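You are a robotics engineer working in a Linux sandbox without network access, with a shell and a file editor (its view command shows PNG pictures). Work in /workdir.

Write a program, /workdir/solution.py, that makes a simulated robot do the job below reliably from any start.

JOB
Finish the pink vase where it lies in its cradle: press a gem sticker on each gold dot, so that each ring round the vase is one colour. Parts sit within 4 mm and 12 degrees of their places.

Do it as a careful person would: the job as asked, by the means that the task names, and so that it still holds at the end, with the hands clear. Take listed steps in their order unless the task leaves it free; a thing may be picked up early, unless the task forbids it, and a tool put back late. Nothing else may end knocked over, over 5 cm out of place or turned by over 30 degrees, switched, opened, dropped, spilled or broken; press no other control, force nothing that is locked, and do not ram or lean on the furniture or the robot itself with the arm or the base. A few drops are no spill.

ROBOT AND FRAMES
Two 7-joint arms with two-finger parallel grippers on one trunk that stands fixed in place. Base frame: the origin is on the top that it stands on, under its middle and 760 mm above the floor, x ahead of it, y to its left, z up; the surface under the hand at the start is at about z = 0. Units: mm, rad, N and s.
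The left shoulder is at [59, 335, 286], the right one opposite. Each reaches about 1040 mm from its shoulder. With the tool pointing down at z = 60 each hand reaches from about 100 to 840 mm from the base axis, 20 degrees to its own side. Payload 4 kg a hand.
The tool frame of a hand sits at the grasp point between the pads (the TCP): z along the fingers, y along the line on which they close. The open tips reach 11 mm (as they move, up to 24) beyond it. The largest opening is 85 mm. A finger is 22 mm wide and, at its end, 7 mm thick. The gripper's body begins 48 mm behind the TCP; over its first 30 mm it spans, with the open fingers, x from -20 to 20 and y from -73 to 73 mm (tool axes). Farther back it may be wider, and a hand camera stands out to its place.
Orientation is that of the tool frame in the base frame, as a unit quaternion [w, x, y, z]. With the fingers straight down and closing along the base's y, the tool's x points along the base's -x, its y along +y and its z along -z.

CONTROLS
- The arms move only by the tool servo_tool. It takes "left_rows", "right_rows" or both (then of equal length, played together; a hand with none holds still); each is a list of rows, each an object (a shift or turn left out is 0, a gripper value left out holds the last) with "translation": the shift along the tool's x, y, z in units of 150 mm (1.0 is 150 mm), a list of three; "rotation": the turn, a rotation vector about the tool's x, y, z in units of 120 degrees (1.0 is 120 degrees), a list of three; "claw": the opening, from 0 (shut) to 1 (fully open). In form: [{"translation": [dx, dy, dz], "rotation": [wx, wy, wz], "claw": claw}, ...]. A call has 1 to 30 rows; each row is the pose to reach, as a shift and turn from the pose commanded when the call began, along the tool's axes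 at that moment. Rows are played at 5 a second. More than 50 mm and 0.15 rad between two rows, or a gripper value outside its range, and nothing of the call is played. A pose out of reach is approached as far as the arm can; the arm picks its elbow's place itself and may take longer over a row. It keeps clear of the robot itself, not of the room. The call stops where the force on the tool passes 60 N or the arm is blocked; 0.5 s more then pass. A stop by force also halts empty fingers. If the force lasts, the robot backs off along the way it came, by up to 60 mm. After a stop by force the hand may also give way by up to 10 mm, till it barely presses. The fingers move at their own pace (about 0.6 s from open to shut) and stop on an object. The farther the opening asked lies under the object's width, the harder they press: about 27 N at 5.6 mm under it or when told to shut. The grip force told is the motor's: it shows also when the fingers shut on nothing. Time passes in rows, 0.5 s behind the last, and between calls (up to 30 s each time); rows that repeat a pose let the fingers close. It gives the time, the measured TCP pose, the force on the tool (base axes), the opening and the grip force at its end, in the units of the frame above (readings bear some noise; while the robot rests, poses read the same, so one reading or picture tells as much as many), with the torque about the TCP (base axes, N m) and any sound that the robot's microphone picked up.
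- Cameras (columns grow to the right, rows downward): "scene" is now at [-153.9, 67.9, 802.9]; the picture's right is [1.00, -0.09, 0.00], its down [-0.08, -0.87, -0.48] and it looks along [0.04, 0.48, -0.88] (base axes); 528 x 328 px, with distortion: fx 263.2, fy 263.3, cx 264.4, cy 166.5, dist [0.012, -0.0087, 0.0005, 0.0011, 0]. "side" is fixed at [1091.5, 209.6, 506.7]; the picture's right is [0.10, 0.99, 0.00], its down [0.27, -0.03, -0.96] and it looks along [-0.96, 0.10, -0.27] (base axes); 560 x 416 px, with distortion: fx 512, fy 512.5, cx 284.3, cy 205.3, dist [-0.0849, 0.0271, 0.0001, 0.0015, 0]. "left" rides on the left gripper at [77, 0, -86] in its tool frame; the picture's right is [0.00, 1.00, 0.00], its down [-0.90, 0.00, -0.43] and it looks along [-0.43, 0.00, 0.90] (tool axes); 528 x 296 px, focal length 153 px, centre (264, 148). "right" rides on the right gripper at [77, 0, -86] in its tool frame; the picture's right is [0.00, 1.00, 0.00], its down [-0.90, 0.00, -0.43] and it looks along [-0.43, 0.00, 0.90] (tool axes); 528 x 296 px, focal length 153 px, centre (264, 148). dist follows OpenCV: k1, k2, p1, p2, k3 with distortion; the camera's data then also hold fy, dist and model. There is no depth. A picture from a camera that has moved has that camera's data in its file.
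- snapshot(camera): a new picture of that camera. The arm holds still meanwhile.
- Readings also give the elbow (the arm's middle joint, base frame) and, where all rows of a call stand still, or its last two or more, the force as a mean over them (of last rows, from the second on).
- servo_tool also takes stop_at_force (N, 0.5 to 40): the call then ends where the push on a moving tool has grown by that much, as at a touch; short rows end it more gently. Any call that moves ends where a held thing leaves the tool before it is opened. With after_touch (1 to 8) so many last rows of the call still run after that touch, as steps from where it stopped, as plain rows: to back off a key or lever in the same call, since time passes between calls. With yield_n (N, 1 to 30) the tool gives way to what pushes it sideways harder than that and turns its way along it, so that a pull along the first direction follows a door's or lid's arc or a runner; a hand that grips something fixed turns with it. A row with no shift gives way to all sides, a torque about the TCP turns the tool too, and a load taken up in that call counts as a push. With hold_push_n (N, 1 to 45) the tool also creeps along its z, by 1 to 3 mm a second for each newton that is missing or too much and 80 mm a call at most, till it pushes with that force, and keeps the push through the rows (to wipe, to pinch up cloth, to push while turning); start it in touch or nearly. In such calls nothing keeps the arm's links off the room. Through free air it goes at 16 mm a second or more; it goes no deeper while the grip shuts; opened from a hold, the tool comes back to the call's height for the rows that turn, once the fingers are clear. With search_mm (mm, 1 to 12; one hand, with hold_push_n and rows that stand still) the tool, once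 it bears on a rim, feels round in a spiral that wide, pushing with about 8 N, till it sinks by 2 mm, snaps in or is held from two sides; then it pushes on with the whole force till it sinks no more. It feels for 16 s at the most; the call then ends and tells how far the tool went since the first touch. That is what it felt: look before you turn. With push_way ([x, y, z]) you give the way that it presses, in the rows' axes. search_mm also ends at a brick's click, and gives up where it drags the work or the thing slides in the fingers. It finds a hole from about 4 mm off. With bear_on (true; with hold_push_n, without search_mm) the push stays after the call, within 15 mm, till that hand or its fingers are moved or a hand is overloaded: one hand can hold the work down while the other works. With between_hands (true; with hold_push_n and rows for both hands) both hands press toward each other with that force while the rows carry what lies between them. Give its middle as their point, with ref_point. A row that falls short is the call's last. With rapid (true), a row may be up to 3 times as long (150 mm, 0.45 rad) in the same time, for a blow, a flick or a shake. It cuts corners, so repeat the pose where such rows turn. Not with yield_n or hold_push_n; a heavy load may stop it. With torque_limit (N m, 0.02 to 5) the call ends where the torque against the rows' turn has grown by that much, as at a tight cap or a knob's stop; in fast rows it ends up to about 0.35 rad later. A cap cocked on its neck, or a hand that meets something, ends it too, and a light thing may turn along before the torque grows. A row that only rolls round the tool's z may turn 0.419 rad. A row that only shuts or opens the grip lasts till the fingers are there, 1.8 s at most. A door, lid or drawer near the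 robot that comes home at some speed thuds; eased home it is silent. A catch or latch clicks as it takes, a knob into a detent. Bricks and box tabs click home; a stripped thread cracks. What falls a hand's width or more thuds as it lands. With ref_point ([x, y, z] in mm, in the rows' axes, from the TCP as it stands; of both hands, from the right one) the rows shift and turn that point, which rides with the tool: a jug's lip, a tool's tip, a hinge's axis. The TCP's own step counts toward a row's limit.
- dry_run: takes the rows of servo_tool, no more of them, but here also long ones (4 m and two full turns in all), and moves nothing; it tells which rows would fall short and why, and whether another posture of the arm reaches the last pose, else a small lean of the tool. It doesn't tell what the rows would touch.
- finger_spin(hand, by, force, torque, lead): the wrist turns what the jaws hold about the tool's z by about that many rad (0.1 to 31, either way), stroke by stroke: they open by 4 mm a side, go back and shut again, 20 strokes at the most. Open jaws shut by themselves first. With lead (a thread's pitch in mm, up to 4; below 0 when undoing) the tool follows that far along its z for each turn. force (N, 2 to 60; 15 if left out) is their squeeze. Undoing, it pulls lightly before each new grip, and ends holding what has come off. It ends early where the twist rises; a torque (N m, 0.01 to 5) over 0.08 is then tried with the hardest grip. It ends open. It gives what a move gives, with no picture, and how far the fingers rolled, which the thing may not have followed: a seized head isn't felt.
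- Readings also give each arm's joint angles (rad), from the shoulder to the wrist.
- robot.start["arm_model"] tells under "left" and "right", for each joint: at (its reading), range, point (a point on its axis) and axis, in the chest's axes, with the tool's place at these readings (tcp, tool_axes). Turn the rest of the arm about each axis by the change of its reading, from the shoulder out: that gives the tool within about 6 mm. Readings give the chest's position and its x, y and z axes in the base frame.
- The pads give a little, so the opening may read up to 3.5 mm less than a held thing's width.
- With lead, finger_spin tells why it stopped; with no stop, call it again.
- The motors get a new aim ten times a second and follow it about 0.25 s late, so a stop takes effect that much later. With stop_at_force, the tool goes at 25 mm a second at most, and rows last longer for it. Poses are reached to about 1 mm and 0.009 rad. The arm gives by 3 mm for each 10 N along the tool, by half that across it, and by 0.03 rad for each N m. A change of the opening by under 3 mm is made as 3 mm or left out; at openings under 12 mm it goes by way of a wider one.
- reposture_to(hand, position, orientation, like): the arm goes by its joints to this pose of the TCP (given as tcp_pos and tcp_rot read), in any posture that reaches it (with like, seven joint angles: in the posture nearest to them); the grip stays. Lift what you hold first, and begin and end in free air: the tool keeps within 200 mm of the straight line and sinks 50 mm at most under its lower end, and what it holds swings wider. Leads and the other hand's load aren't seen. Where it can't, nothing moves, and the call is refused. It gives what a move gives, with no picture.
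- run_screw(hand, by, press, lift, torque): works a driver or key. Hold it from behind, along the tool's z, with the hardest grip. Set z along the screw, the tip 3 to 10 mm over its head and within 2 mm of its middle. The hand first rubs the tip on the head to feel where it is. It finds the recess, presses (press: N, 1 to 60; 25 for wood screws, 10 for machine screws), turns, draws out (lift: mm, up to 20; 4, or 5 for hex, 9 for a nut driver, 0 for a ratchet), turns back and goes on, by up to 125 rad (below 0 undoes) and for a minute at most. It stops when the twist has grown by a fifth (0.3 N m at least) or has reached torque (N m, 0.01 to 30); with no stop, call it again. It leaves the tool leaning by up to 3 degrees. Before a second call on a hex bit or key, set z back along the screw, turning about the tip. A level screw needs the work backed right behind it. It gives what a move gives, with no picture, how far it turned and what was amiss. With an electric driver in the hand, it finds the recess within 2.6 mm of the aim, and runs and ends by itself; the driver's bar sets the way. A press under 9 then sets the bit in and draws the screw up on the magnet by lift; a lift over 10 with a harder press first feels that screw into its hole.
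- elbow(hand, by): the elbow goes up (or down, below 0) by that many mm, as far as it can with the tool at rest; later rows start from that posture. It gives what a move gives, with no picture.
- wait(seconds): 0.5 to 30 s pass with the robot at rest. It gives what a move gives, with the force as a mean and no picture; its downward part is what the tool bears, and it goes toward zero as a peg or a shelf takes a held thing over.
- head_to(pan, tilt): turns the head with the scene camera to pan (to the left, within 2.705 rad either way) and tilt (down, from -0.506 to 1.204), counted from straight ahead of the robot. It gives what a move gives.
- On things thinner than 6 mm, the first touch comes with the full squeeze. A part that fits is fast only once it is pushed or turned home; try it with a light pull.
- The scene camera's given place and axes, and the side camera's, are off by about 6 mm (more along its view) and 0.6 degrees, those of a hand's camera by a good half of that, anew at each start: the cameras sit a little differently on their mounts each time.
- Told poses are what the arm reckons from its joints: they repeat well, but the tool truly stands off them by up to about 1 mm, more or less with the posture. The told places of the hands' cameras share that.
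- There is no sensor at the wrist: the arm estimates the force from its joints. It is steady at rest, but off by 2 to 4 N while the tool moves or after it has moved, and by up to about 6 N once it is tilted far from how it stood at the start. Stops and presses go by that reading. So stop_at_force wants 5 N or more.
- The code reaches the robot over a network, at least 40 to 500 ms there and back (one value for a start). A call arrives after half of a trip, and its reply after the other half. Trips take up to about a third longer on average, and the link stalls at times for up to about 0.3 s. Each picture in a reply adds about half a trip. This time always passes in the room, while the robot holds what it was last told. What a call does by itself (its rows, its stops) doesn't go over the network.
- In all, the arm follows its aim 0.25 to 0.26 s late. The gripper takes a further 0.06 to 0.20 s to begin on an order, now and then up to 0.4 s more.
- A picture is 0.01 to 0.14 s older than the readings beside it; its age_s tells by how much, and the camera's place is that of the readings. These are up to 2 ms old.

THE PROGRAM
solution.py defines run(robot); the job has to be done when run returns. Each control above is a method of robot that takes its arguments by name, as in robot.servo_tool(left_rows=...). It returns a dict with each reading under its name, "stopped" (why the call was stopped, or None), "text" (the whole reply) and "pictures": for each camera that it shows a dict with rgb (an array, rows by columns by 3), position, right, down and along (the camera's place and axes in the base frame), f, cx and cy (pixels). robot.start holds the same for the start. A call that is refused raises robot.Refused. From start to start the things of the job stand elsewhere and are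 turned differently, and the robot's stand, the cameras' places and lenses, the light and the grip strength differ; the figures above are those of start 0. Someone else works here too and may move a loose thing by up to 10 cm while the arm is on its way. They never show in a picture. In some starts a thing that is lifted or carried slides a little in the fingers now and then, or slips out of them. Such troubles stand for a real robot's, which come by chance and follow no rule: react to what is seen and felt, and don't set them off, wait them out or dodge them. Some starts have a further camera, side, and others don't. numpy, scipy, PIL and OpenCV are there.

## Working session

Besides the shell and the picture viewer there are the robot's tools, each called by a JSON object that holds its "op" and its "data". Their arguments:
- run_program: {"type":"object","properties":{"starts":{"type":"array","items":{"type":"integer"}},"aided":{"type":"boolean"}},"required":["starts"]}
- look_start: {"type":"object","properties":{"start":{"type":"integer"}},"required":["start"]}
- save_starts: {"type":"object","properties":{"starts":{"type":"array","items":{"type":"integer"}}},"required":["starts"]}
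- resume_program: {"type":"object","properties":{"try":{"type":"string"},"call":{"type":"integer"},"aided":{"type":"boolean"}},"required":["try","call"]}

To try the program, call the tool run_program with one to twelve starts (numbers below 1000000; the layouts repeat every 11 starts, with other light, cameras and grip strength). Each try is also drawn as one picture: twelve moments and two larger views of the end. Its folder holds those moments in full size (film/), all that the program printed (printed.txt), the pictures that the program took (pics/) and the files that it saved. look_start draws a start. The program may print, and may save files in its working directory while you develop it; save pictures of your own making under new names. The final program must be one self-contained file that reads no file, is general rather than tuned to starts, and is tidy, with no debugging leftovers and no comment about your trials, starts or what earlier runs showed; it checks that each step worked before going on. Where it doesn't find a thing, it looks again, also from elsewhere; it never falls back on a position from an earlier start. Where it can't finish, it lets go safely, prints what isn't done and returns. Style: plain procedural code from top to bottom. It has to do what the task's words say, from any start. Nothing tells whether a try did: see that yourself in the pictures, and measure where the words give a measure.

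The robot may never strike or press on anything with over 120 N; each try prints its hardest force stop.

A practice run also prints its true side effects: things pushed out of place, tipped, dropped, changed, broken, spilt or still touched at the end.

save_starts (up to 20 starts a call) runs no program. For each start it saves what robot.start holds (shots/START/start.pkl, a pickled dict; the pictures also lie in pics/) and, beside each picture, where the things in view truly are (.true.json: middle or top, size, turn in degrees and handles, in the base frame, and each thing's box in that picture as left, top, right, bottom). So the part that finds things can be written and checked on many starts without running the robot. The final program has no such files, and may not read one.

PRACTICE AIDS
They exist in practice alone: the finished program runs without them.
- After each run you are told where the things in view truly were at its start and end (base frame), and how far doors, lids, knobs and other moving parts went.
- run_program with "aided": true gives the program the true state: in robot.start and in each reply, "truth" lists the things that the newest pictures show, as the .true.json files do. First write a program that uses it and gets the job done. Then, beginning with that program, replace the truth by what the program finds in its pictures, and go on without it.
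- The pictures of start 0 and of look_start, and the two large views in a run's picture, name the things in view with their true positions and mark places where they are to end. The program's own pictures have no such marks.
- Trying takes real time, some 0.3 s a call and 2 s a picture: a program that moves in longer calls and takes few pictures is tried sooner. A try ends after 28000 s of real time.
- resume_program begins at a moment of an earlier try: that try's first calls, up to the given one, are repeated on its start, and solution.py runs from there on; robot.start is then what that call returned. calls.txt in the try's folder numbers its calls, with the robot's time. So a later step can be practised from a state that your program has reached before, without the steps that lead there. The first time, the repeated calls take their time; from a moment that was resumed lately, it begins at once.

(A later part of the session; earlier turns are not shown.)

```bash
cd /workdir/dev; wc -l prog.py; sed -n 1,330p prog.py
```

```text
938 prog.py
"""Presses a gem sticker on each gold dot of the pink vase, so that each ring is one colour."""
from contextlib import suppress
from types import SimpleNamespace
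import pickle  # dev

import cv2
import numpy as np
from scipy.ndimage import map_coordinates
from scipy.optimize import least_squares
from scipy.spatial.transform import Rotation

UP = np.array([0.0, 0.0, 1.0])

# The hand and the arm (mm). Places on the hand are in tool axes, with the fingers shut.
FINGER_CORNER = np.array([11.0, 0.0, 24.0])  # the fingers' end on the camera's side
SEEN_TIP = np.array([8.4, 0.0, 23.5])  # where the rounded fingertips end in a picture
CAMERA_PLACE = np.array([77.0, 0.0, -86.0])
WRIST_PLACE = np.array([0.0, 0.0, -310.0])
LEAST_FOLD = 258.0  # the wrist cannot come much nearer to the shoulder than this
MOUNT_DOUBT = np.array([3, 3, 5, 0.007, 0.007, 0.007])  # how far the camera may sit off its told place
POSE_DOUBT = 0.7  # how far the hand may stand off its told place
POST_ROOM = 150.0  # kept free round the head's post if possible
REACH = 650.0
PARK_HEIGHT = 380.0
SAFE_HEIGHT = 165.0
SWING_RADIUS = 105.0
SWING_LEAN = np.radians(32)
LEAST_LEAN = np.radians(20)
HOVER = 35.0
OPEN = 29.0
LIGHT_SQUEEZE = 0.9  # how far under a gem's width a light grip is told to go

# The work (mm).
VASE_RADIUS = 42.0
VASE_TOP = 106.0
TILE_TOP = 9.0
GEM_WIDTHS = (18.4, 21.0)
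CROWN = [(5.5, 9.9), (6.7, 9.9), (11.4, 5.3)]  # heights and radii of a gem's coloured part
BASE = [(0.7, 9.6)]  # the mirror-like part under it
STAND_OUT = 1.5  # how far a held gem stands out beyond the fingers

ROUND = np.linspace(0, 2 * np.pi, 32, endpoint=False)
CIRCLE = np.column_stack([np.cos(ROUND), np.sin(ROUND)])


class Trouble(Exception):
    """A step did not work."""


class Short(Trouble):
    """The arm did not reach a pose."""


class Slipped(Trouble):
    """The gem has left the fingers."""


class Missing(Trouble):
    """A thing is not where it was seen."""


# ---------------------------------------------------------------- geometry

def length(vector):
    return np.linalg.norm(vector, axis=-1)


def unit(vector):
    return vector / length(vector)


def across(vector, normal):
    """The part of a vector that lies in the plane with this normal."""
    return vector - normal * (vector @ normal)[..., None]


def turn(axis, angle):
    return Rotation.from_rotvec(np.asarray(axis) * angle).as_matrix()


def plane_axes(normal):
    first = unit(across(np.array([0.0, 1.0, 0.0]), normal))
    return np.array([first, np.cross(normal, first)])


def grid(normal, reach, step):
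    ticks = np.arange(-reach, reach + step / 2, step)
    return np.stack(np.meshgrid(ticks, ticks), -1) @ plane_axes(normal)


def gather(points, reach):
    """Groups points that lie together; returns the indices of each group."""
    groups = []
    for index, point in enumerate(points):
        near = [group for group in groups if length(points[group].mean(0) - point) < reach]
        if near:
            near[0].append(index)
        else:
            groups.append([index])
    return groups


def tool_axes(normal, out, lean):
    """Fingers toward a surface, the camera on the side `out`, the wrist leaning that way."""
    out = unit(across(out, normal))
    x = out * np.cos(lean) - normal * np.sin(lean)
    z = -out * np.sin(lean) - normal * np.cos(lean)
    return np.column_stack([x, np.cross(z, x), z])


def pose_over(foot, normal, out, lean):
    """The pose with the fingers either side of a gem at `foot`, their ends on the surface."""
    axes = tool_axes(normal, out, lean)
    overlap = max(1.2 / np.tan(lean), 2.0)
    return foot + unit(across(out, normal)) * overlap - axes @ FINGER_CORNER, axes


def shifted(pose, shift):
    return pose[0] + shift, pose[1]


def outward(arm, point):
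    return unit(across(point - arm.shoulder, UP))


def bearing(arm, point):
    return np.arctan2(*(point - arm.shoulder)[1::-1])


def within_reach(arm, point):
    own_side = point[1] * np.sign(arm.shoulder[1]) > 40
    return own_side and 70 < length(across(point - arm.shoulder, UP)) < REACH and abs(bearing(arm, point)) < 2.3


def within_fold(arm, pose):
    return length(pose[0] + pose[1] @ WRIST_PLACE - arm.shoulder) >= LEAST_FOLD


def unfolded(arm, pose):
    """A pose in free air, leaned outward as far as the arm needs."""
    place, axes = pose
    step = turn(np.cross(UP, outward(arm, place)), 0.02)
    for _ in range(40):
        if within_fold(arm, (place, axes)):
            break
        axes = step @ axes
    return place, axes


def least_lean(arm, foot, normal, out):
    """The smallest lean at which the arm reaches a place so near to its base, or None."""
    for lean in np.arange(LEAST_LEAN, 2 * LEAST_LEAN, np.radians(2)):
        pose = pose_over(foot, normal, out, lean)
        if within_fold(arm, pose) and within_fold(arm, shifted(pose, normal * 45)):
            return lean
    return None


def plan_grasp(arm, foot, least):
    """The side and lean with which to take a gem: as upright as may be, and clear of the post."""
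    options = []
    for yaw in np.radians(np.arange(-75, 76, 15)):
        out = turn(UP, yaw) @ outward(arm, foot)
        lean = least_lean(arm, foot, UP, out)
        if lean is not None:
            lean = max(lean, least)
            place, axes = pose_over(foot, UP, out, lean)
            room = min(length((place + axes @ part)[:2]) for part in (CAMERA_PLACE, WRIST_PLACE))
            options.append((lean + 0.1 * abs(yaw) + 0.01 * max(POST_ROOM - room, 0), out, lean))
    if not options:
        raise Trouble("a gem lies out of the hand's reach")
    return min(options, key=lambda option: option[0])[1:]


# ---------------------------------------------------------------- moving

def make_arm(robot, hand):
    joints = np.array(robot.start["arm_model"][hand]["point"]) + robot.start["chest position"]
    arm = SimpleNamespace(robot=robot, hand=hand, reply=robot.start, mount=np.zeros(6), taken_at=None,
                          shoulder=np.append(joints[0, :2], joints[1, 2]))
    arm.aim = measured_pose(arm)
    return arm


def reading(arm, name):
    return np.array(arm.reply[f"{arm.hand}_{name}"])


def measured_pose(arm):
    return reading(arm, "tcp_pos"), Rotation.from_quat(np.roll(reading(arm, "tcp_rot"), -1)).as_matrix()


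def play(arm, poses, opening=None):
    """Plays one row for each pose, with the fingers told to an opening (mm), or to one for each row.

    The rows are rounded as the robot rounds them, so that `arm.aim` stays the pose it is told to hold.
    """
    claws = [{} if width is None else {"claw": float(width) / 85} for width in np.broadcast_to(opening, len(poses))]
    for first in range(0, len(poses), 30):
        place, axes = arm.aim
        steps = [((axes.T @ (p - place)).round(1), Rotation.from_matrix(axes.T @ r).as_rotvec().round(3))
                 for p, r in poses[first:first + 30]]
        rows = [{"translation": (shift / 150).tolist(), "rotation": (twist / np.radians(120)).tolist(), **claw}
                for (shift, twist), claw in zip(steps, claws[first:])]
        arm.reply = arm.robot.servo_tool(**{f"{arm.hand}_rows": rows})
        arm.aim = place + axes @ steps[-1][0], axes @ turn(steps[-1][1], 1)
        extra = [x for x in arm.reply['text'].split('\n') if not x.startswith(('left_', 'right_', 'clock', 'chest', 'head', 'truth', 'left joints', 'right joints'))]  # dev
        if extra: log(arm, 'TEXT', extra)  # dev
        if arm.reply["stopped"]:
            arm.aim = measured_pose(arm)
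            kind = Slipped if "left the tool" in arm.reply["stopped"] else Trouble
            raise kind(f"the arm was stopped: {arm.reply['stopped']}")
        if "out of reach" in arm.reply["text"]:
            arm.aim = measured_pose(arm)
            raise Short("the arm fell short of a pose")


def line(start, goal, step=25.0, sweep=0.135):
    """Poses on the straight way to a goal, at most `step` mm and `sweep` rad apart."""
    twist = Rotation.from_matrix(start[1].T @ goal[1]).as_rotvec()
    count = int(np.ceil(max(length(goal[0] - start[0]) / step, length(twist) / sweep, 1)))
    return [(start[0] + (goal[0] - start[0]) * share, start[1] @ turn(twist, share))
            for share in np.arange(1, count + 1) / count]


def move(arm, goal, opening=None, step=25.0, rest=1):
    """Goes straight to a pose and rests there for some rows."""
    play(arm, line(arm.aim, goal, step) + [goal] * rest, opening)


def approach(arm, goal):
    """Goes as near to a pose as the arm gets."""
    with suppress(Short):
        move(arm, goal)


def set_fingers(arm, opening):
    play(arm, [arm.aim] * 4, opening)


def raised(pose, height):
    return shifted(pose, UP * max(height - pose[0][2], 0))


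def tucked(arm, angle):
    """The pose close to the arm's base in which the hand swings round it."""
    out = turn(UP, angle)[:, 0]
    return across(arm.shoulder, UP) + out * SWING_RADIUS + UP * SAFE_HEIGHT, tool_axes(UP, out, SWING_LEAN)


def way_to(arm, goal):
    """Poses that lead to a goal above the vase, and tightly round the front of the arm's base."""
    stops = [raised(arm.aim, SAFE_HEIGHT), raised(goal, SAFE_HEIGHT)]
    start, end = bearing(arm, arm.aim[0]), bearing(arm, goal[0])
    if abs(end - start) > 1.0:
        stops[1:1] = [tucked(arm, angle) for angle in np.linspace(start, end, int(abs(end - start) / 0.13) + 2)]
    poses = [arm.aim]
    for stop in stops + [goal]:
        for pose in line(poses[-1], unfolded(arm, stop)):
            poses += line(poses[-1], unfolded(arm, pose), 45.0, 0.145)
    return poses[1:] + [goal] * 2


def take_posture(arm, spot):
    """Brings the hand high over the way to a spot, with the elbow up and the camera facing outward."""
    approach(arm, raised(arm.aim, PARK_HEIGHT))
    log(arm, 'POSTURE', reading(arm, 'joint angles'))  # dev
    angle = np.clip(bearing(arm, spot), -1.1, 1.1)
    out = turn(UP, angle)[:, 0]
    place, axes = across(arm.shoulder, UP) + out * 320 + UP * 330, tool_axes(UP, out, 0)
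    arm.reply = arm.robot.reposture_to(hand=arm.hand, position=place.tolist(),
                                       orientation=np.roll(Rotation.from_matrix(axes).as_quat(), 1).tolist(),
                                       like=[-np.sign(arm.shoulder[1]) * angle, 0.1, 0, 1.7, 0, 1.35, 0])
    arm.aim = place, axes
    if arm.reply["stopped"] or length(measured_pose(arm)[0] - place) > 10:
        arm.aim = measured_pose(arm)
        raise Trouble("the arm did not reach its working posture")


def travel(arm, goal, opening=None):
    """Goes to a pose in free air, with the elbow kept up."""
    try:
        play(arm, way_to(arm, goal), opening)
    except Short:
        take_posture(arm, arm.aim[0])
        play(arm, way_to(arm, goal), opening)
    log(arm, 'travel miss %.1f' % length(measured_pose(arm)[0] - goal[0]), goal[0].round(), reading(arm, 'joint angles').round(1))  # dev
    if length(measured_pose(arm)[0] - goal[0]) > 2:
        arm.aim = measured_pose(arm)[0], arm.aim[1]
        move(arm, goal, rest=2)
    if 0.9 < abs(reading(arm, "joint angles")[2]) < 2.0:
        arm.reply = arm.robot.elbow(hand=arm.hand, by=300)


def park(arm):
    """Puts a hand high and straight ahead of its shoulder, out of the other's way."""
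    approach(arm, raised(arm.aim, PARK_HEIGHT))
    place, axes = arm.aim
    swing = turn(UP, -bearing(arm, place))
    approach(arm, (arm.shoulder + swing @ (place - arm.shoulder), swing @ axes))


def height_over(arm, pose, normal):
    return (measured_pose(arm)[0] - pose[0]) @ normal


def push_down(arm, pose, normal, start, step, force):
    """Lowers the hand in steps from `start` above a pose until it pushes so hard; returns its height then."""
    move(arm, shifted(pose, normal * start), step=12, rest=2)
    free = reading(arm, "contact_force") @ normal
    o = ['%.1f:%.1f' % (start, height_over(arm, pose, normal))]  # dev
    for height in start - step * np.arange(1, 16):
        move(arm, shifted(pose, normal * height))
        o.append('%.1f' % (reading(arm, "contact_force") @ normal - free))  # dev
        if reading(arm, "contact_force") @ normal - free > force:
            log(arm, 'push', *o, '%.1f:%.1f' % (height, height_over(arm, pose, normal)))  # dev
            return height_over(arm, pose, normal)
    raise Missing("no surface was felt")


def settle(arm, pose, normal, height):
    """Brings the hand to a height above a pose, making up for what the arm lags."""
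    aim = height
    for _ in range(4):
        move(arm, shifted(pose, normal * aim), step=8, rest=2)
        miss = height_over(arm, pose, normal) - height
        if abs(miss) < 0.35:
            break
        aim -= miss
    log(arm, 'settle %.1f %.1f %.1f' % (height, aim, miss))  # dev
```

```bash
cd /workdir/dev; sed -n 330,660p prog.py
```

```text
    log(arm, 'settle %.1f %.1f %.1f' % (height, aim, miss))  # dev


def holds_gem(arm):
    return GEM_WIDTHS[0] / 2 < reading(arm, "width") < GEM_WIDTHS[1]


def grip_rim(arm):
    """Shuts the fingers on a gem; unless they have it by its rim, they open again and False is returned."""
    with suppress(Slipped):
        set_fingers(arm, 0)
    log(arm, 'grip', reading(arm, 'width'))  # dev
    if GEM_WIDTHS[0] < reading(arm, "width") < GEM_WIDTHS[1]:
        return True
    set_fingers(arm, OPEN)
    return False


# ---------------------------------------------------------------- pictures

def make_view(picture):
    """A picture with its camera's data, and its colours as logarithms."""
    return SimpleNamespace(logs=np.log(picture["rgb"].astype(np.float32) + 8), place=np.array(picture["position"]),
                           axes=np.column_stack([picture["right"], picture["down"], picture["along"]]),
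                           focal=picture["f"], centre=np.array([picture["cx"], picture["cy"]]))


def remounted(view, error):
    """The view with the error of the camera's mount (a shift and a turn) taken out."""
    return SimpleNamespace(**{**vars(view), "place": view.place + view.axes @ error[:3],
                              "axes": view.axes @ turn(error[3:], 1)})


def look(arm):
    reply = arm.robot.snapshot(camera=arm.hand)
    SHOTS.append(dict(pic=reply['pictures'][arm.hand], truth=reply.get('truth'), pose=measured_pose(arm), mount=arm.mount.copy(), tag=__import__('sys')._getframe(1).f_code.co_name, clock=arm.reply['clock']))  # dev
    return remounted(make_view(reply["pictures"][arm.hand]), arm.mount)


def look_at(arm, point, out, distance, yaw=0, roll=0, lean=0, back=0):
    """A view from above a point (angles in degrees), or from as near to there as the arm gets."""
    normal = turn(out, np.radians(roll)) @ UP
    axes = tool_axes(normal, turn(UP, np.radians(yaw)) @ out, np.radians(lean))
    try:
        travel(arm, unfolded(arm, (point + normal * distance - out * back, axes)))
    except Short:
        set_fingers(arm, None)
    return look(arm)


def head_views(robot):
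    """Views from the head: as it stands, and then turned to either side."""
    yield make_view(robot.snapshot(camera="scene")["pictures"]["scene"])
    pan = robot.start["head pan, tilt"][0]
    for other in (pan + 0.3, pan - 0.4, 0.0, -pan, pan):
        robot.head_to(pan=other, tilt=1.05)
        yield make_view(robot.snapshot(camera="scene")["pictures"]["scene"])


def project(view, points):
    local = (points - view.place) @ view.axes
    return view.centre + view.focal * local[..., :2] / np.maximum(local[..., 2:], 1e-3)


def on_plane(view, pixels, point, normal):
    """Where the rays through some pixels meet a plane."""
    rays = (pixels - view.centre) / view.focal @ view.axes[:, :2].T + view.axes[:, 2]
    return view.place + rays * ((point - view.place) @ normal / (rays @ normal))[..., None]


def sample(view, pixels):
    """The log colours at some pixels; not a number outside the picture."""
    places = [pixels[..., 1], pixels[..., 0]]
    return np.stack([map_coordinates(view.logs[..., k], places, order=1, cval=np.nan) for k in range(3)], -1)


def tint(logs):
    """Red and blue against green, which leaves the brightness out."""
    return logs[..., [0, 2]] - logs[..., 1:2]


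def red_and_blue(logs):
    return np.moveaxis(tint(logs), -1, 0)


def is_pink(logs):
    red, blue = red_and_blue(logs)
    return ((red + blue > 0.08) & (red > 0.06) & (red < 0.65) & (blue > -0.25) & (blue < 0.6 * red + 0.03)
            & (logs[..., 0] > 3.7))


def is_vivid(logs):
    """Green, blue or purple, as the coloured gems are."""
    red, blue = red_and_blue(logs)
    return ((red < -0.3) | (blue > 0.35)) & (logs.max(-1) > 3.9)


def hue(logs):
    """The middle colour of some samples: on the unit circle if it is vivid, near zero if it is white."""
    tints = tint(logs).reshape(-1, 2)
    tints = tints[np.isfinite(tints).all(1)]
    middle = np.median(tints, axis=0) if len(tints) else np.zeros(2)
    return middle / max(length(middle), 0.45)


def same_colour(one, other):
    return length(one - other) < 0.6


def smooth(view):
    return cv2.GaussianBlur(view.logs, (0, 0), 0.6)


def grown(mask, pixels):
    return cv2.dilate(mask.astype(np.uint8), np.ones((2 * pixels + 1,) * 2, np.uint8)) > 0


def patches(mask, least):
    """Each connected patch of a mask that has at least so many pixels."""
    count, labels, stats, _ = cv2.connectedComponentsWithStats(mask.astype(np.uint8))
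    return [labels == label for label in range(1, count) if stats[label, cv2.CC_STAT_AREA] >= least]


def pixels_of(mask):
    return np.argwhere(mask)[:, ::-1].astype(float)


def patch_on_level(view, patch, height):
    """The middle of a patch that lies at some height, and about how many mm2 it covers."""
    middle = on_plane(view, pixels_of(patch).mean(0), UP * height, UP)
    depth = max((middle - view.place) @ view.axes[:, 2], 0)
    return middle, patch.sum() * (depth / view.focal) ** 2


# ---------------------------------------------------------------- finding the vase and its dots

def vases_in(view):
    """Pink patches that may be the vase, with their middles; those that have gems beside them first."""
    logs = smooth(view)
    magenta = tint(logs).sum(-1)
    pink = is_pink(logs) & (magenta > np.median(magenta[length(tint(logs)) < 0.25]) + 0.14)
    pink = cv2.morphologyEx(pink.astype(np.uint8), cv2.MORPH_OPEN, np.ones((3, 3)))
    vivid = is_vivid(view.logs)
    found = []
    for patch in patches(pink, 20):
        middle, area = patch_on_level(view, patch, VASE_TOP - 15)
        if 1500 < area < 30000:
            found.append((vivid[grown(patch, 4)].mean(), area, across(middle, UP) + UP * VASE_TOP, patch))
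    return [entry[2:] for entry in sorted(found, key=lambda entry: entry[:2], reverse=True)]


def centre_on_vase(arm, spot):
    """Looks down near a spot until the vase is under the hand; returns its top and the way it lies."""
    height = spot[2]
    for distance in (190, 150, 150):
        view = look_at(arm, spot, outward(arm, spot), distance)
        near = [(top, patch) for top, patch in vases_in(view) if length(top - spot) < 200 and within_reach(arm, top)]
        if not near:
            break
        top, patch = near[0]
        if distance == 150 and length(top - spot) < 40:
            places = on_plane(view, pixels_of(patch), UP * (VASE_TOP - 15), UP)
            outline = cv2.minAreaRect(places[:, :2].astype(np.float32))
            (x, y), sides, angle = outline
            axis = turn(UP, np.radians(angle + 90 * (sides[1] > sides[0])))[:, 0]
            return np.array([x, y, height]), axis * np.sign(axis @ outward(arm, top))
        spot = top
    raise Missing("the vase does not show under the hand")


def dot_pixels(view):
    """The middles of the gold spots that have pink all round them, or pink overexposed to white."""
    logs = smooth(view)
    pink = is_pink(logs) | ((logs[..., 0] > np.log(250)) & (logs[..., 2] > np.log(215)))
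    red, blue = red_and_blue(logs)
    share = cv2.blur(pink.astype(np.float32), (21, 21))
    yellowness = cv2.blur(blue * pink, (21, 21)) / np.maximum(share, 0.01) - blue
    found = []
    for patch in patches((yellowness > 0.19) & (red > 0.03) & (share > 0.2), 3):
        rim = grown(patch, 2) & ~grown(patch, 1)
        if patch.sum() < 500 and pink[rim].mean() > 0.8 and yellowness[patch].max() > 0.26:
            found.append(np.average(pixels_of(patch), 0, yellowness[patch] - 0.15))
    return np.reshape(found, (-1, 2))


def fingertip_pixel(views, guess):
    """Where the slit between the shut fingers ends in the picture: they alone are dark in all views."""
    light = np.exp(np.max([view.logs.mean(-1) for view in views], axis=0))
    column, row = np.round(guess).astype(int)
    fall = -np.diff(light[row - 16:row + 17, column - 3:column + 4].mean(1))
    top = row - 15.5 + peak(fall)
    band = light[int(top) + 2:int(top) + 5, column - 13:column + 14].mean(0)
    return np.array([column - 13 + peak(np.sort(band)[6] - band), top])


def peak(values):
    """Where a row of values is highest, to a fraction of a step."""
    near = np.abs(np.arange(len(values)) - values.argmax()) <= 1
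    return np.average(np.flatnonzero(near), weights=np.maximum(values[near], 1e-6))


def measure_dots(views, tip):
    """Fits the dots' places and the error of the camera's mount to all views at once.

    `tip` is where the fingers ended in the last view, or None if the mount is known already.
    """
    sights = [(number, pixel) for number, view in enumerate(views) for pixel in dot_pixels(view)]
    rough = np.array([on_plane(views[number], pixel, UP * (VASE_TOP - 3), UP) for number, pixel in sights])
    groups = [group for group in gather(rough, 11.0) if len({sights[k][0] for k in group}) >= 3]
    if not groups:
        return np.zeros((0, 3)), np.zeros(6)
    doubt = np.concatenate([MOUNT_DOUBT * (1e-3 if tip is None else 1), np.full(3 * len(views), POSE_DOUBT)])
    tip_pixel = None if tip is None else fingertip_pixel(views, project(views[-1], tip))

    def misfit(unknown):
        sways = unknown[6:len(doubt)].reshape(-1, 3)
        true_views = [remounted(view, unknown[:6]) for view in views]
        errors = [(project(true_views[sights[k][0]], dot + sways[sights[k][0]]) - sights[k][1]) / 0.2
                  for dot, group in zip(unknown[len(doubt):].reshape(-1, 3), groups) for k in group]
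        if tip is not None:
            errors.append((project(true_views[-1], tip) - tip_pixel) / 0.05)
        return np.concatenate(errors + [unknown[:len(doubt)] / doubt])

    start = np.concatenate([0 * doubt] + [rough[group].mean(0) for group in groups])
    fit = least_squares(misfit, start, loss="soft_l1", f_scale=3, x_scale="jac")
    LOG.append(('BA', len(groups), [len(g) for g in groups], 'rms %.2f' % (0.2 * np.sqrt(np.mean(fit.fun[:-len(doubt)] ** 2))), fit.x[:3], fit.x[3:6] * 57.3, tip_pixel, 'sway %.1f' % abs(fit.x[6:len(doubt)]).max()))  # dev
    return fit.x[len(doubt):].reshape(-1, 3), fit.x[:6]


def fit_axis(dots, top, axis):
    """The vase's axis, as a point and a direction, from the dots on it and its rough place."""
    side = np.cross(UP, axis)

    def axis_for(unknown):
        return top + side * unknown[0] + UP * (unknown[1] - VASE_RADIUS), turn(UP, unknown[2]) @ axis

    def misfit(unknown):
        centre, way = axis_for(unknown)
        return np.append((length(across(dots - centre, way)) - VASE_RADIUS) / 0.3, unknown / [4, 1, 0.05])

    return axis_for(least_squares(misfit, np.zeros(3), loss="soft_l1", x_scale="jac").x)


def ring_colour(views, centre, axis):
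    """The colour of the gems that already sit round a point on the vase's axis."""
    normals = np.array([turn(axis, angle) @ UP for angle in np.radians(np.arange(-90, 91, 2))])
    places = centre + normals * (VASE_RADIUS + 7)
    samples = []
    for view in views:
        sight = across(view.place - places, axis)
        facing = (sight * normals).sum(1) > 0.5 * length(sight)
        samples += [sample(view, project(view, places[facing] + axis * shift)) for shift in (-3, 0, 3)]
    samples = np.vstack(samples)
    vivid = is_vivid(samples)
    return hue(samples[vivid]) if vivid.mean() > 0.006 else np.zeros(2)


def survey_vase(arm, spot):
    """The vase near a spot: its top, and its bare dots from the arm's base outward, each with its ring's colour."""
    take_posture(arm, spot)
    set_fingers(arm, 0)
    top, axis = centre_on_vase(arm, spot)
    views = [look_at(arm, top, axis, 150, back=25),
             look_at(arm, top, axis, 110, yaw=55, back=10),
             look_at(arm, top, axis, 100, roll=30, lean=10, back=35),
             look_at(arm, top, axis, 75, lean=20, back=15),
             look_at(arm, top, axis, 100, roll=-30, lean=10, back=35),
             look_at(arm, top, axis, 110, yaw=-55, back=10)]
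    arm.reply = arm.robot.wait(seconds=0.5)
    place, axes = measured_pose(arm)
    take_posture(arm, top)
    dots, error = measure_dots(views, None if arm.mount.any() else place + axes @ SEEN_TIP)
    arm.mount = arm.mount + error
    views = [remounted(view, error) for view in views]
    log(arm, 'rough', top, axis)  # dev
    centre, axis = fit_axis(dots, top, axis)
    log(arm, 'fine', centre, axis, *(LOG.pop() if LOG else []))  # dev
    sites = []
    for dot in sorted(dots, key=lambda dot: dot @ axis):
        radial = across(dot - centre, axis)
        if abs(length(radial) - VASE_RADIUS) < 3:
            sites.append(SimpleNamespace(dot=dot, normal=unit(radial), axis=axis,
                                         colour=ring_colour(views, dot - radial, axis)))
            log(arm, 'site', dot, unit(radial), '%.1f' % length(radial), sites[-1].colour)  # dev
    return SimpleNamespace(top=centre + UP * VASE_RADIUS, sites=sites)


def find_vase(robot, arms):
    """Finds the vase and brings the nearer hand to it; returns that arm and the vase."""
    for view in head_views(robot):
        for spot, _ in vases_in(view)[:3]:
            arm, other = sorted(arms, key=lambda arm: length(arm.shoulder - spot))
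            if within_reach(arm, spot):
                park(other)
                with suppress(Missing):
                    vase = survey_vase(arm, spot)
                    if vase.sites:
                        return arm, vase
                take_posture(arm, spot)
    raise Trouble("no pink vase with gold dots was found")


# ---------------------------------------------------------------- finding gems

def outline(view, foot, normal, rims):
    """Pixels on the outline of a gem, one for each direction of CIRCLE."""
    pixels = np.vstack([project(view, foot + normal * height + radius * CIRCLE @ plane_axes(normal))
                        for height, radius in rims])
    return pixels[np.argmax(pixels @ CIRCLE.T, axis=0)]


def edge_worth(colour_step, light_step):
    """How much the steps in colour and in brightness across a line make it an edge, from 0 to 3."""
    return np.nan_to_num(2 * np.tanh(length(tint(colour_step)) / 0.35) + np.tanh(np.abs(light_step.mean(-1)) / 0.12))


def outline_score(view, foot, normal, shifts):
    """How well a gem's outline fits the picture at each of some shifts from `foot`."""
    middle = foot + normal * 6
    moved = (project(view, middle + shifts) - project(view, middle))[:, None]
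    steps = []
    for rims, gap in ((CROWN, 1.2), (CROWN + BASE, 0.9)):
        edge = outline(view, foot, normal, rims) + moved
        steps.append(sample(view, edge - CIRCLE * gap) - sample(view, edge + CIRCLE * gap))
    return edge_worth(*steps).mean(1)


def fit_gem(views, foot, normal, reach):
    """The gem whose outline best fits the views near `foot`: its place, colour and the score of the fit."""
    shifts = grid(normal, reach, 0.5).reshape(-1, 3)
    scores = np.mean([outline_score(view, foot, normal, shifts) for view in views], axis=0)
```

```bash
cd /workdir/dev; sed -n 660,1000p prog.py
```

```text
    scores = np.mean([outline_score(view, foot, normal, shifts) for view in views], axis=0)
    foot = foot + shifts[scores.argmax()]
    crown = foot + normal * 8.5 + grid(normal, 4.5, 1.5)
    colour = hue(np.array([sample(view, project(view, crown)) for view in views]))
    return SimpleNamespace(foot=foot, colour=colour, score=scores.max())


def is_white(gem):
    return length(gem.colour) < 0.35


def is_gem(gem):
    """A coloured gem shows a far clearer outline than a white one."""
    return gem.score > (0.55 if is_white(gem) else 2.0)


def ring_round(view, foot):
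    """The log colours of the level surface round a gem."""
    return sample(view, project(view, foot + 17 * CIRCLE @ plane_axes(UP)))


def clutter(views, foot):
    """How many edges there are round a place: the corners and patterns of other things have many."""
    rings = [ring_round(view, foot) for view in views]
    steps = rings - np.roll(rings, 1, axis=1)
    return edge_worth(steps, steps).mean()


def roundness(view, places):
    """For a level grid of places a millimetre apart: how much a gem's rim shows round each."""
    flat = cv2.GaussianBlur(sample(view, project(view, places + UP * 4)), (0, 0), 0.7)
    total = 0
    for way in CIRCLE[::2]:
        inner, outer, far = (np.roll(flat, -np.round(way * radius).astype(int), (1, 0)) for radius in (8.3, 11.9, 15.5))
        total += (edge_worth(inner - outer, inner - outer) - edge_worth(far - outer, far - outer)) / 16
    return total


def gems_in(views, spot):
    """The gems that lie round a spot, at its height."""
    places = spot + grid(UP, 130, 1)
    score = np.mean([roundness(view, places) for view in views], axis=0)
    peaks = (score == cv2.dilate(score, np.ones((17, 17)))) & (score > 0.15)
    gems = []
    for place in places[peaks]:
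        showing = [view for view in views if np.isfinite(ring_round(view, place)).all()]
        if len(showing) >= 2:
            gem = fit_gem(showing, place, UP, 3.5)
            edges = clutter(showing, gem.foot)
            gem.clarity = gem.score - edges
            if is_gem(gem) and edges < (min(0.38, 0.42 * gem.score) if is_white(gem) else gem.score - 1.8):
                gems.append(gem)
    return gems


def tiles_in(view):
    """The middles of groups of small vivid spots on a pale ground, the largest groups first."""
    ground = np.log(cv2.medianBlur(np.exp(view.logs).clip(1, 255).astype(np.uint8), 15).astype(np.float32))
    red, blue = red_and_blue(view.logs - ground)
    vivid = (np.hypot(red, blue) > 0.3) & ((red < -0.15) | (blue > 0.3))
    pale = (length(tint(ground)) < 0.3) & (ground.mean(-1) > 4.4)
    spots = [patch_on_level(view, patch, TILE_TOP + 7) for patch in patches(vivid & pale & ~grown(is_pink(smooth(view)), 0), 3)]
    spots = np.array([middle for middle, area in spots if 80 < area < 600]).reshape(-1, 3)
    return [spots[group] for group in sorted(gather(spots, 110), key=len, reverse=True)]


def survey_spot(arm, spot):
    """The loose gems round a spot, on a tile or on the table."""
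    out = outward(arm, spot)
    spot = across(spot, UP)
    views = [look_at(arm, spot, out, 150, yaw=50, back=20),
             look_at(arm, spot, out, 165, back=20),
             look_at(arm, spot, out, 150, yaw=-50, back=20)]
    found = gems_in(views, spot + UP * TILE_TOP) + gems_in(views, spot)
    gems = []
    for gem in sorted(found, key=lambda gem: gem.clarity + 0.15 * gem.foot[2] / TILE_TOP, reverse=True):
        if within_reach(arm, gem.foot) and all(length(gem.foot - other.foot) > 18 for other in gems):
            gems.append(gem)
            log(arm, 'gem', gem.foot, gem.colour, '%.2f %.2f' % (gem.score, gem.clarity))  # dev
    return gems


def enough_gems(gems, sites):
    return all(sum(same_colour(gem.colour, site.colour) for gem in gems)
               >= sum(same_colour(other.colour, site.colour) for other in sites) for site in sites)


def likely_spots(arm, vase, first):
    """Where to look for gems: at some spots first, then wherever the head sees any."""
    yield from first
    for view in head_views(arm.robot):
        for spots in tiles_in(view):
            spots = spots[length(spots - vase.top) > 170]
            if len(spots):
                yield (spots.min(0) + spots.max(0)) / 2


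def find_gems(arm, vase, first):
    """Looks for loose gems until there is one for each bare dot, or no place is left to look."""
    gems, seen = [], []
    for spot in likely_spots(arm, vase, first):
        if within_reach(arm, spot) and all(length((spot - other)[:2]) > 60 for other in seen):
            seen.append(spot)
            log(arm, 'spot', spot)  # dev
            gems += [gem for gem in survey_spot(arm, spot) if all(length(gem.foot - other.foot) > 18 for other in gems)]
            if enough_gems(gems, vase.sites):
                break
    return sorted(gems, key=lambda gem: gem.clarity, reverse=True)


# ---------------------------------------------------------------- handling a gem

def hover_over_gem(arm, gem, least):
    """Brings the open fingers over a gem and measures it from there; returns the pose and lean to take it."""
    for _ in range(3):
        out, lean = plan_grasp(arm, gem.foot, least)
        travel(arm, shifted(pose_over(gem.foot, UP, out, lean), UP * HOVER), OPEN)
        seen = fit_gem([look(arm)], gem.foot, UP, 7)
        log(arm, 'hover', seen.foot - gem.foot, seen.colour, '%.2f' % seen.score, 'lean %.0f' % np.degrees(lean), 'true', off(seen.foot, UP, out))  # dev
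        if not (is_gem(seen) and same_colour(seen.colour, gem.colour)):
            break
        shift, gem.foot = length(seen.foot - gem.foot), seen.foot
        if shift < 5:
            return pose_over(gem.foot, UP, out, lean), lean
    raise Missing("a gem is not where it was seen")


def pick(arm, gem, site):
    """Takes a gem by its rim; returns the lean at which the hand holds it."""
    least = least_lean(arm, site.dot, site.normal, site.axis)
    if least is None:
        raise Trouble("a dot lies out of the hand's reach")
    for _ in range(4):
        pose, lean = hover_over_gem(arm, gem, least)
        arm.taken_at = pose
        height = push_down(arm, pose, UP, 3.0, 1.0, 4.0)
        if height < 3:
            settle(arm, pose, UP, height + STAND_OUT)
            if grip_rim(arm):
                move(arm, shifted(pose, UP * 25), step=10)
                return lean
        move(arm, shifted(pose, UP * HOVER), step=10)
    raise Missing("a gem could not be taken")


def let_go(arm):
    """Draws the hand back and frees it; a gem that it still holds goes back to where it was taken."""
    with suppress(Slipped):
        place, axes = arm.aim
        approach(arm, unfolded(arm, (place + unit(UP - axes[:, 2]) * 25, axes)))
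        if holds_gem(arm):
            pose = arm.taken_at
            travel(arm, shifted(pose, UP * HOVER))
            settle(arm, pose, UP, push_down(arm, pose, UP, 7.0, 1.0, 4.0) + 0.5)
            set_fingers(arm, OPEN)
    approach(arm, unfolded(arm, raised(arm.aim, SAFE_HEIGHT)))


def hover_over_dot(arm, site, lean):
    """Carries the gem over its dot, and returns the dot's place as measured from there."""
    travel(arm, shifted(pose_over(site.dot, site.normal, site.axis, lean), site.normal * HOVER))
    if not holds_gem(arm):
        raise Slipped("the gem is no longer in the fingers")
    view = look(arm)
    dots = on_plane(view, dot_pixels(view), site.dot, site.normal)
    log(arm, 'dot', *[d - site.dot for d in dots if length(d - site.dot) < 8])  # dev
    near = dots[length(dots - site.dot) < 5]
    if not len(near):
        raise Missing("a dot is not where it was seen")
    return near[0]


def press_and_open(arm, pose, normal, height):
    """Presses the gem on in a light grip and opens while still sinking, so that the fingers do not peel it off."""
    light = reading(arm, "width") - LIGHT_SQUEEZE
    sinking = [shifted(pose, normal * (height - depth)) for depth in (-0.5, 0, 0.5, 1, 1.5, 2, 2.5, 3, 3)]
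    try:
        move(arm, shifted(pose, normal * (height + 1.8)))
        move(arm, shifted(pose, normal * (height + 1.0)), light, rest=3)
        play(arm, sinking, [light] * 5 + [OPEN] * 4)
    except Slipped:
        set_fingers(arm, OPEN)


def take_again(arm, pose, dot, site, height):
    """Takes the gem that lies between the open fingers off the vase."""
    for lower in (0, 0.8, 1.6):
        miss = fit_gem([look(arm)], dot, site.normal, 7).foot - dot
        centred = shifted(pose, site.axis * (miss @ site.axis))
        settle(arm, centred, site.normal, height - lower)
        if grip_rim(arm):
            move(arm, shifted(centred, site.normal * (height + 8)), step=2)
            return
    raise Slipped("the gem could not be taken again")


def stick(arm, site, lean):
    """Sticks the held gem on its dot, and takes it off again until it holds there.

    A gem that has not stuck slides down against the lower finger when the fingers open.
    """
    normal, side = site.normal, np.cross(site.normal, site.axis)
    for attempt in range(8):
        dot = hover_over_dot(arm, site, lean)
        pose = pose_over(dot, normal, site.axis, lean)
        height = push_down(arm, pose, normal, 7.0, 0.8, 4.0)
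        press_and_open(arm, pose, normal, height)
        slide = (fit_gem([look(arm)], dot, normal, 7).foot - measured_pose(arm)[0]) @ side
        log(arm, 'released h %.1f slide %.1f' % (height, slide), 'true', off(dot, normal, site.axis))  # dev
        if abs(slide) < 2.5:
            move(arm, shifted(pose, normal * 16), step=6)
            move(arm, shifted(pose, normal * HOVER), rest=2)
            gem = fit_gem([look(arm)], dot, normal, 7)
            log(arm, 'done %.1f %.1f %.2f' % ((gem.foot - dot) @ side, (gem.foot - dot) @ site.axis, gem.score), 'true', off(dot, normal, site.axis))  # dev
            if not is_gem(gem):
                raise Slipped("the gem did not stay on the vase")
            if length(gem.foot - dot) < 2.3 + 0.2 * attempt:
                return
            move(arm, shifted(pose, normal * 16))
            settle(arm, pose, normal, 2.0)
        take_again(arm, pose, dot, site, np.clip(height + 0.2, 0, 1.6))
    raise Trouble("a gem does not stick")


# ---------------------------------------------------------------- the job

def fill_sites(arm, vase, spots):
    """Looks for loose gems, first at some spots, and sets one on each bare dot for which there is one."""
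    gems = find_gems(arm, vase, spots)
    for site in vase.sites:
        gem = next((gem for gem in gems if same_colour(gem.colour, site.colour)), None)
        if gem is not None:
            log(arm, 'GEM', gem.foot, site.dot)  # dev
            gems = [other for other in gems if other is not gem]
            spots.insert(0, gem.foot)
            stick(arm, site, pick(arm, gem, site))
            spots.pop(0)


def finish_vase(arm, vase):
    """Fills the bare dots and surveys the vase again until none is left; returns how many are still bare."""
    spots = []
    for _ in range(6):
        try:
            fill_sites(arm, vase, spots)
        except Trouble as trouble:
            print(f"Looking again: {trouble}.")
            log(arm, 'TROUBLE', trouble)  # dev
            spots.append(measured_pose(arm)[0])
            let_go(arm)
        vase = survey_vase(arm, vase.top)
        if not vase.sites:
            break
    return len(vase.sites)


def run(robot):
    arms = [make_arm(robot, hand) for hand in ("left", "right")]
    try:
        bare = finish_vase(*find_vase(robot, arms))
        print(f"Not done: {bare} gold dots are still bare." if bare else "Done: each gold dot has its gem.")
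    except (Trouble, robot.Refused) as trouble:
        print(f"Not done: the vase is unfinished, because {trouble}.")
        for arm in arms:
            with suppress(Trouble, robot.Refused):
                let_go(arm)
    pickle.dump(SHOTS, open('shots.pkl', 'wb'))  # dev


SHOTS, LOG, FILE = [], [], []  # dev
def log(arm, *words):  # dev
    np.set_printoptions(precision=2, suppress=True, linewidth=200)  # dev
    if not FILE: FILE.append(open('log.txt', 'w'))  # dev
    print('%.0f' % arm.reply['clock'], '#%d' % (len(SHOTS) - 1), *words, file=FILE[0], flush=True)  # dev
def off(foot, normal, axis=None):  # dev
    T = [np.array(t['centre']) - normal * 5.35 - foot for t in SHOTS[-1]['truth'] or [] if t['name'] == 'gem sticker']  # dev
    if not T: return None  # dev
    d = min(T, key=length)  # dev
    return d if axis is None else np.array([d @ np.cross(normal, axis), d @ axis, d @ normal])  # dev
```

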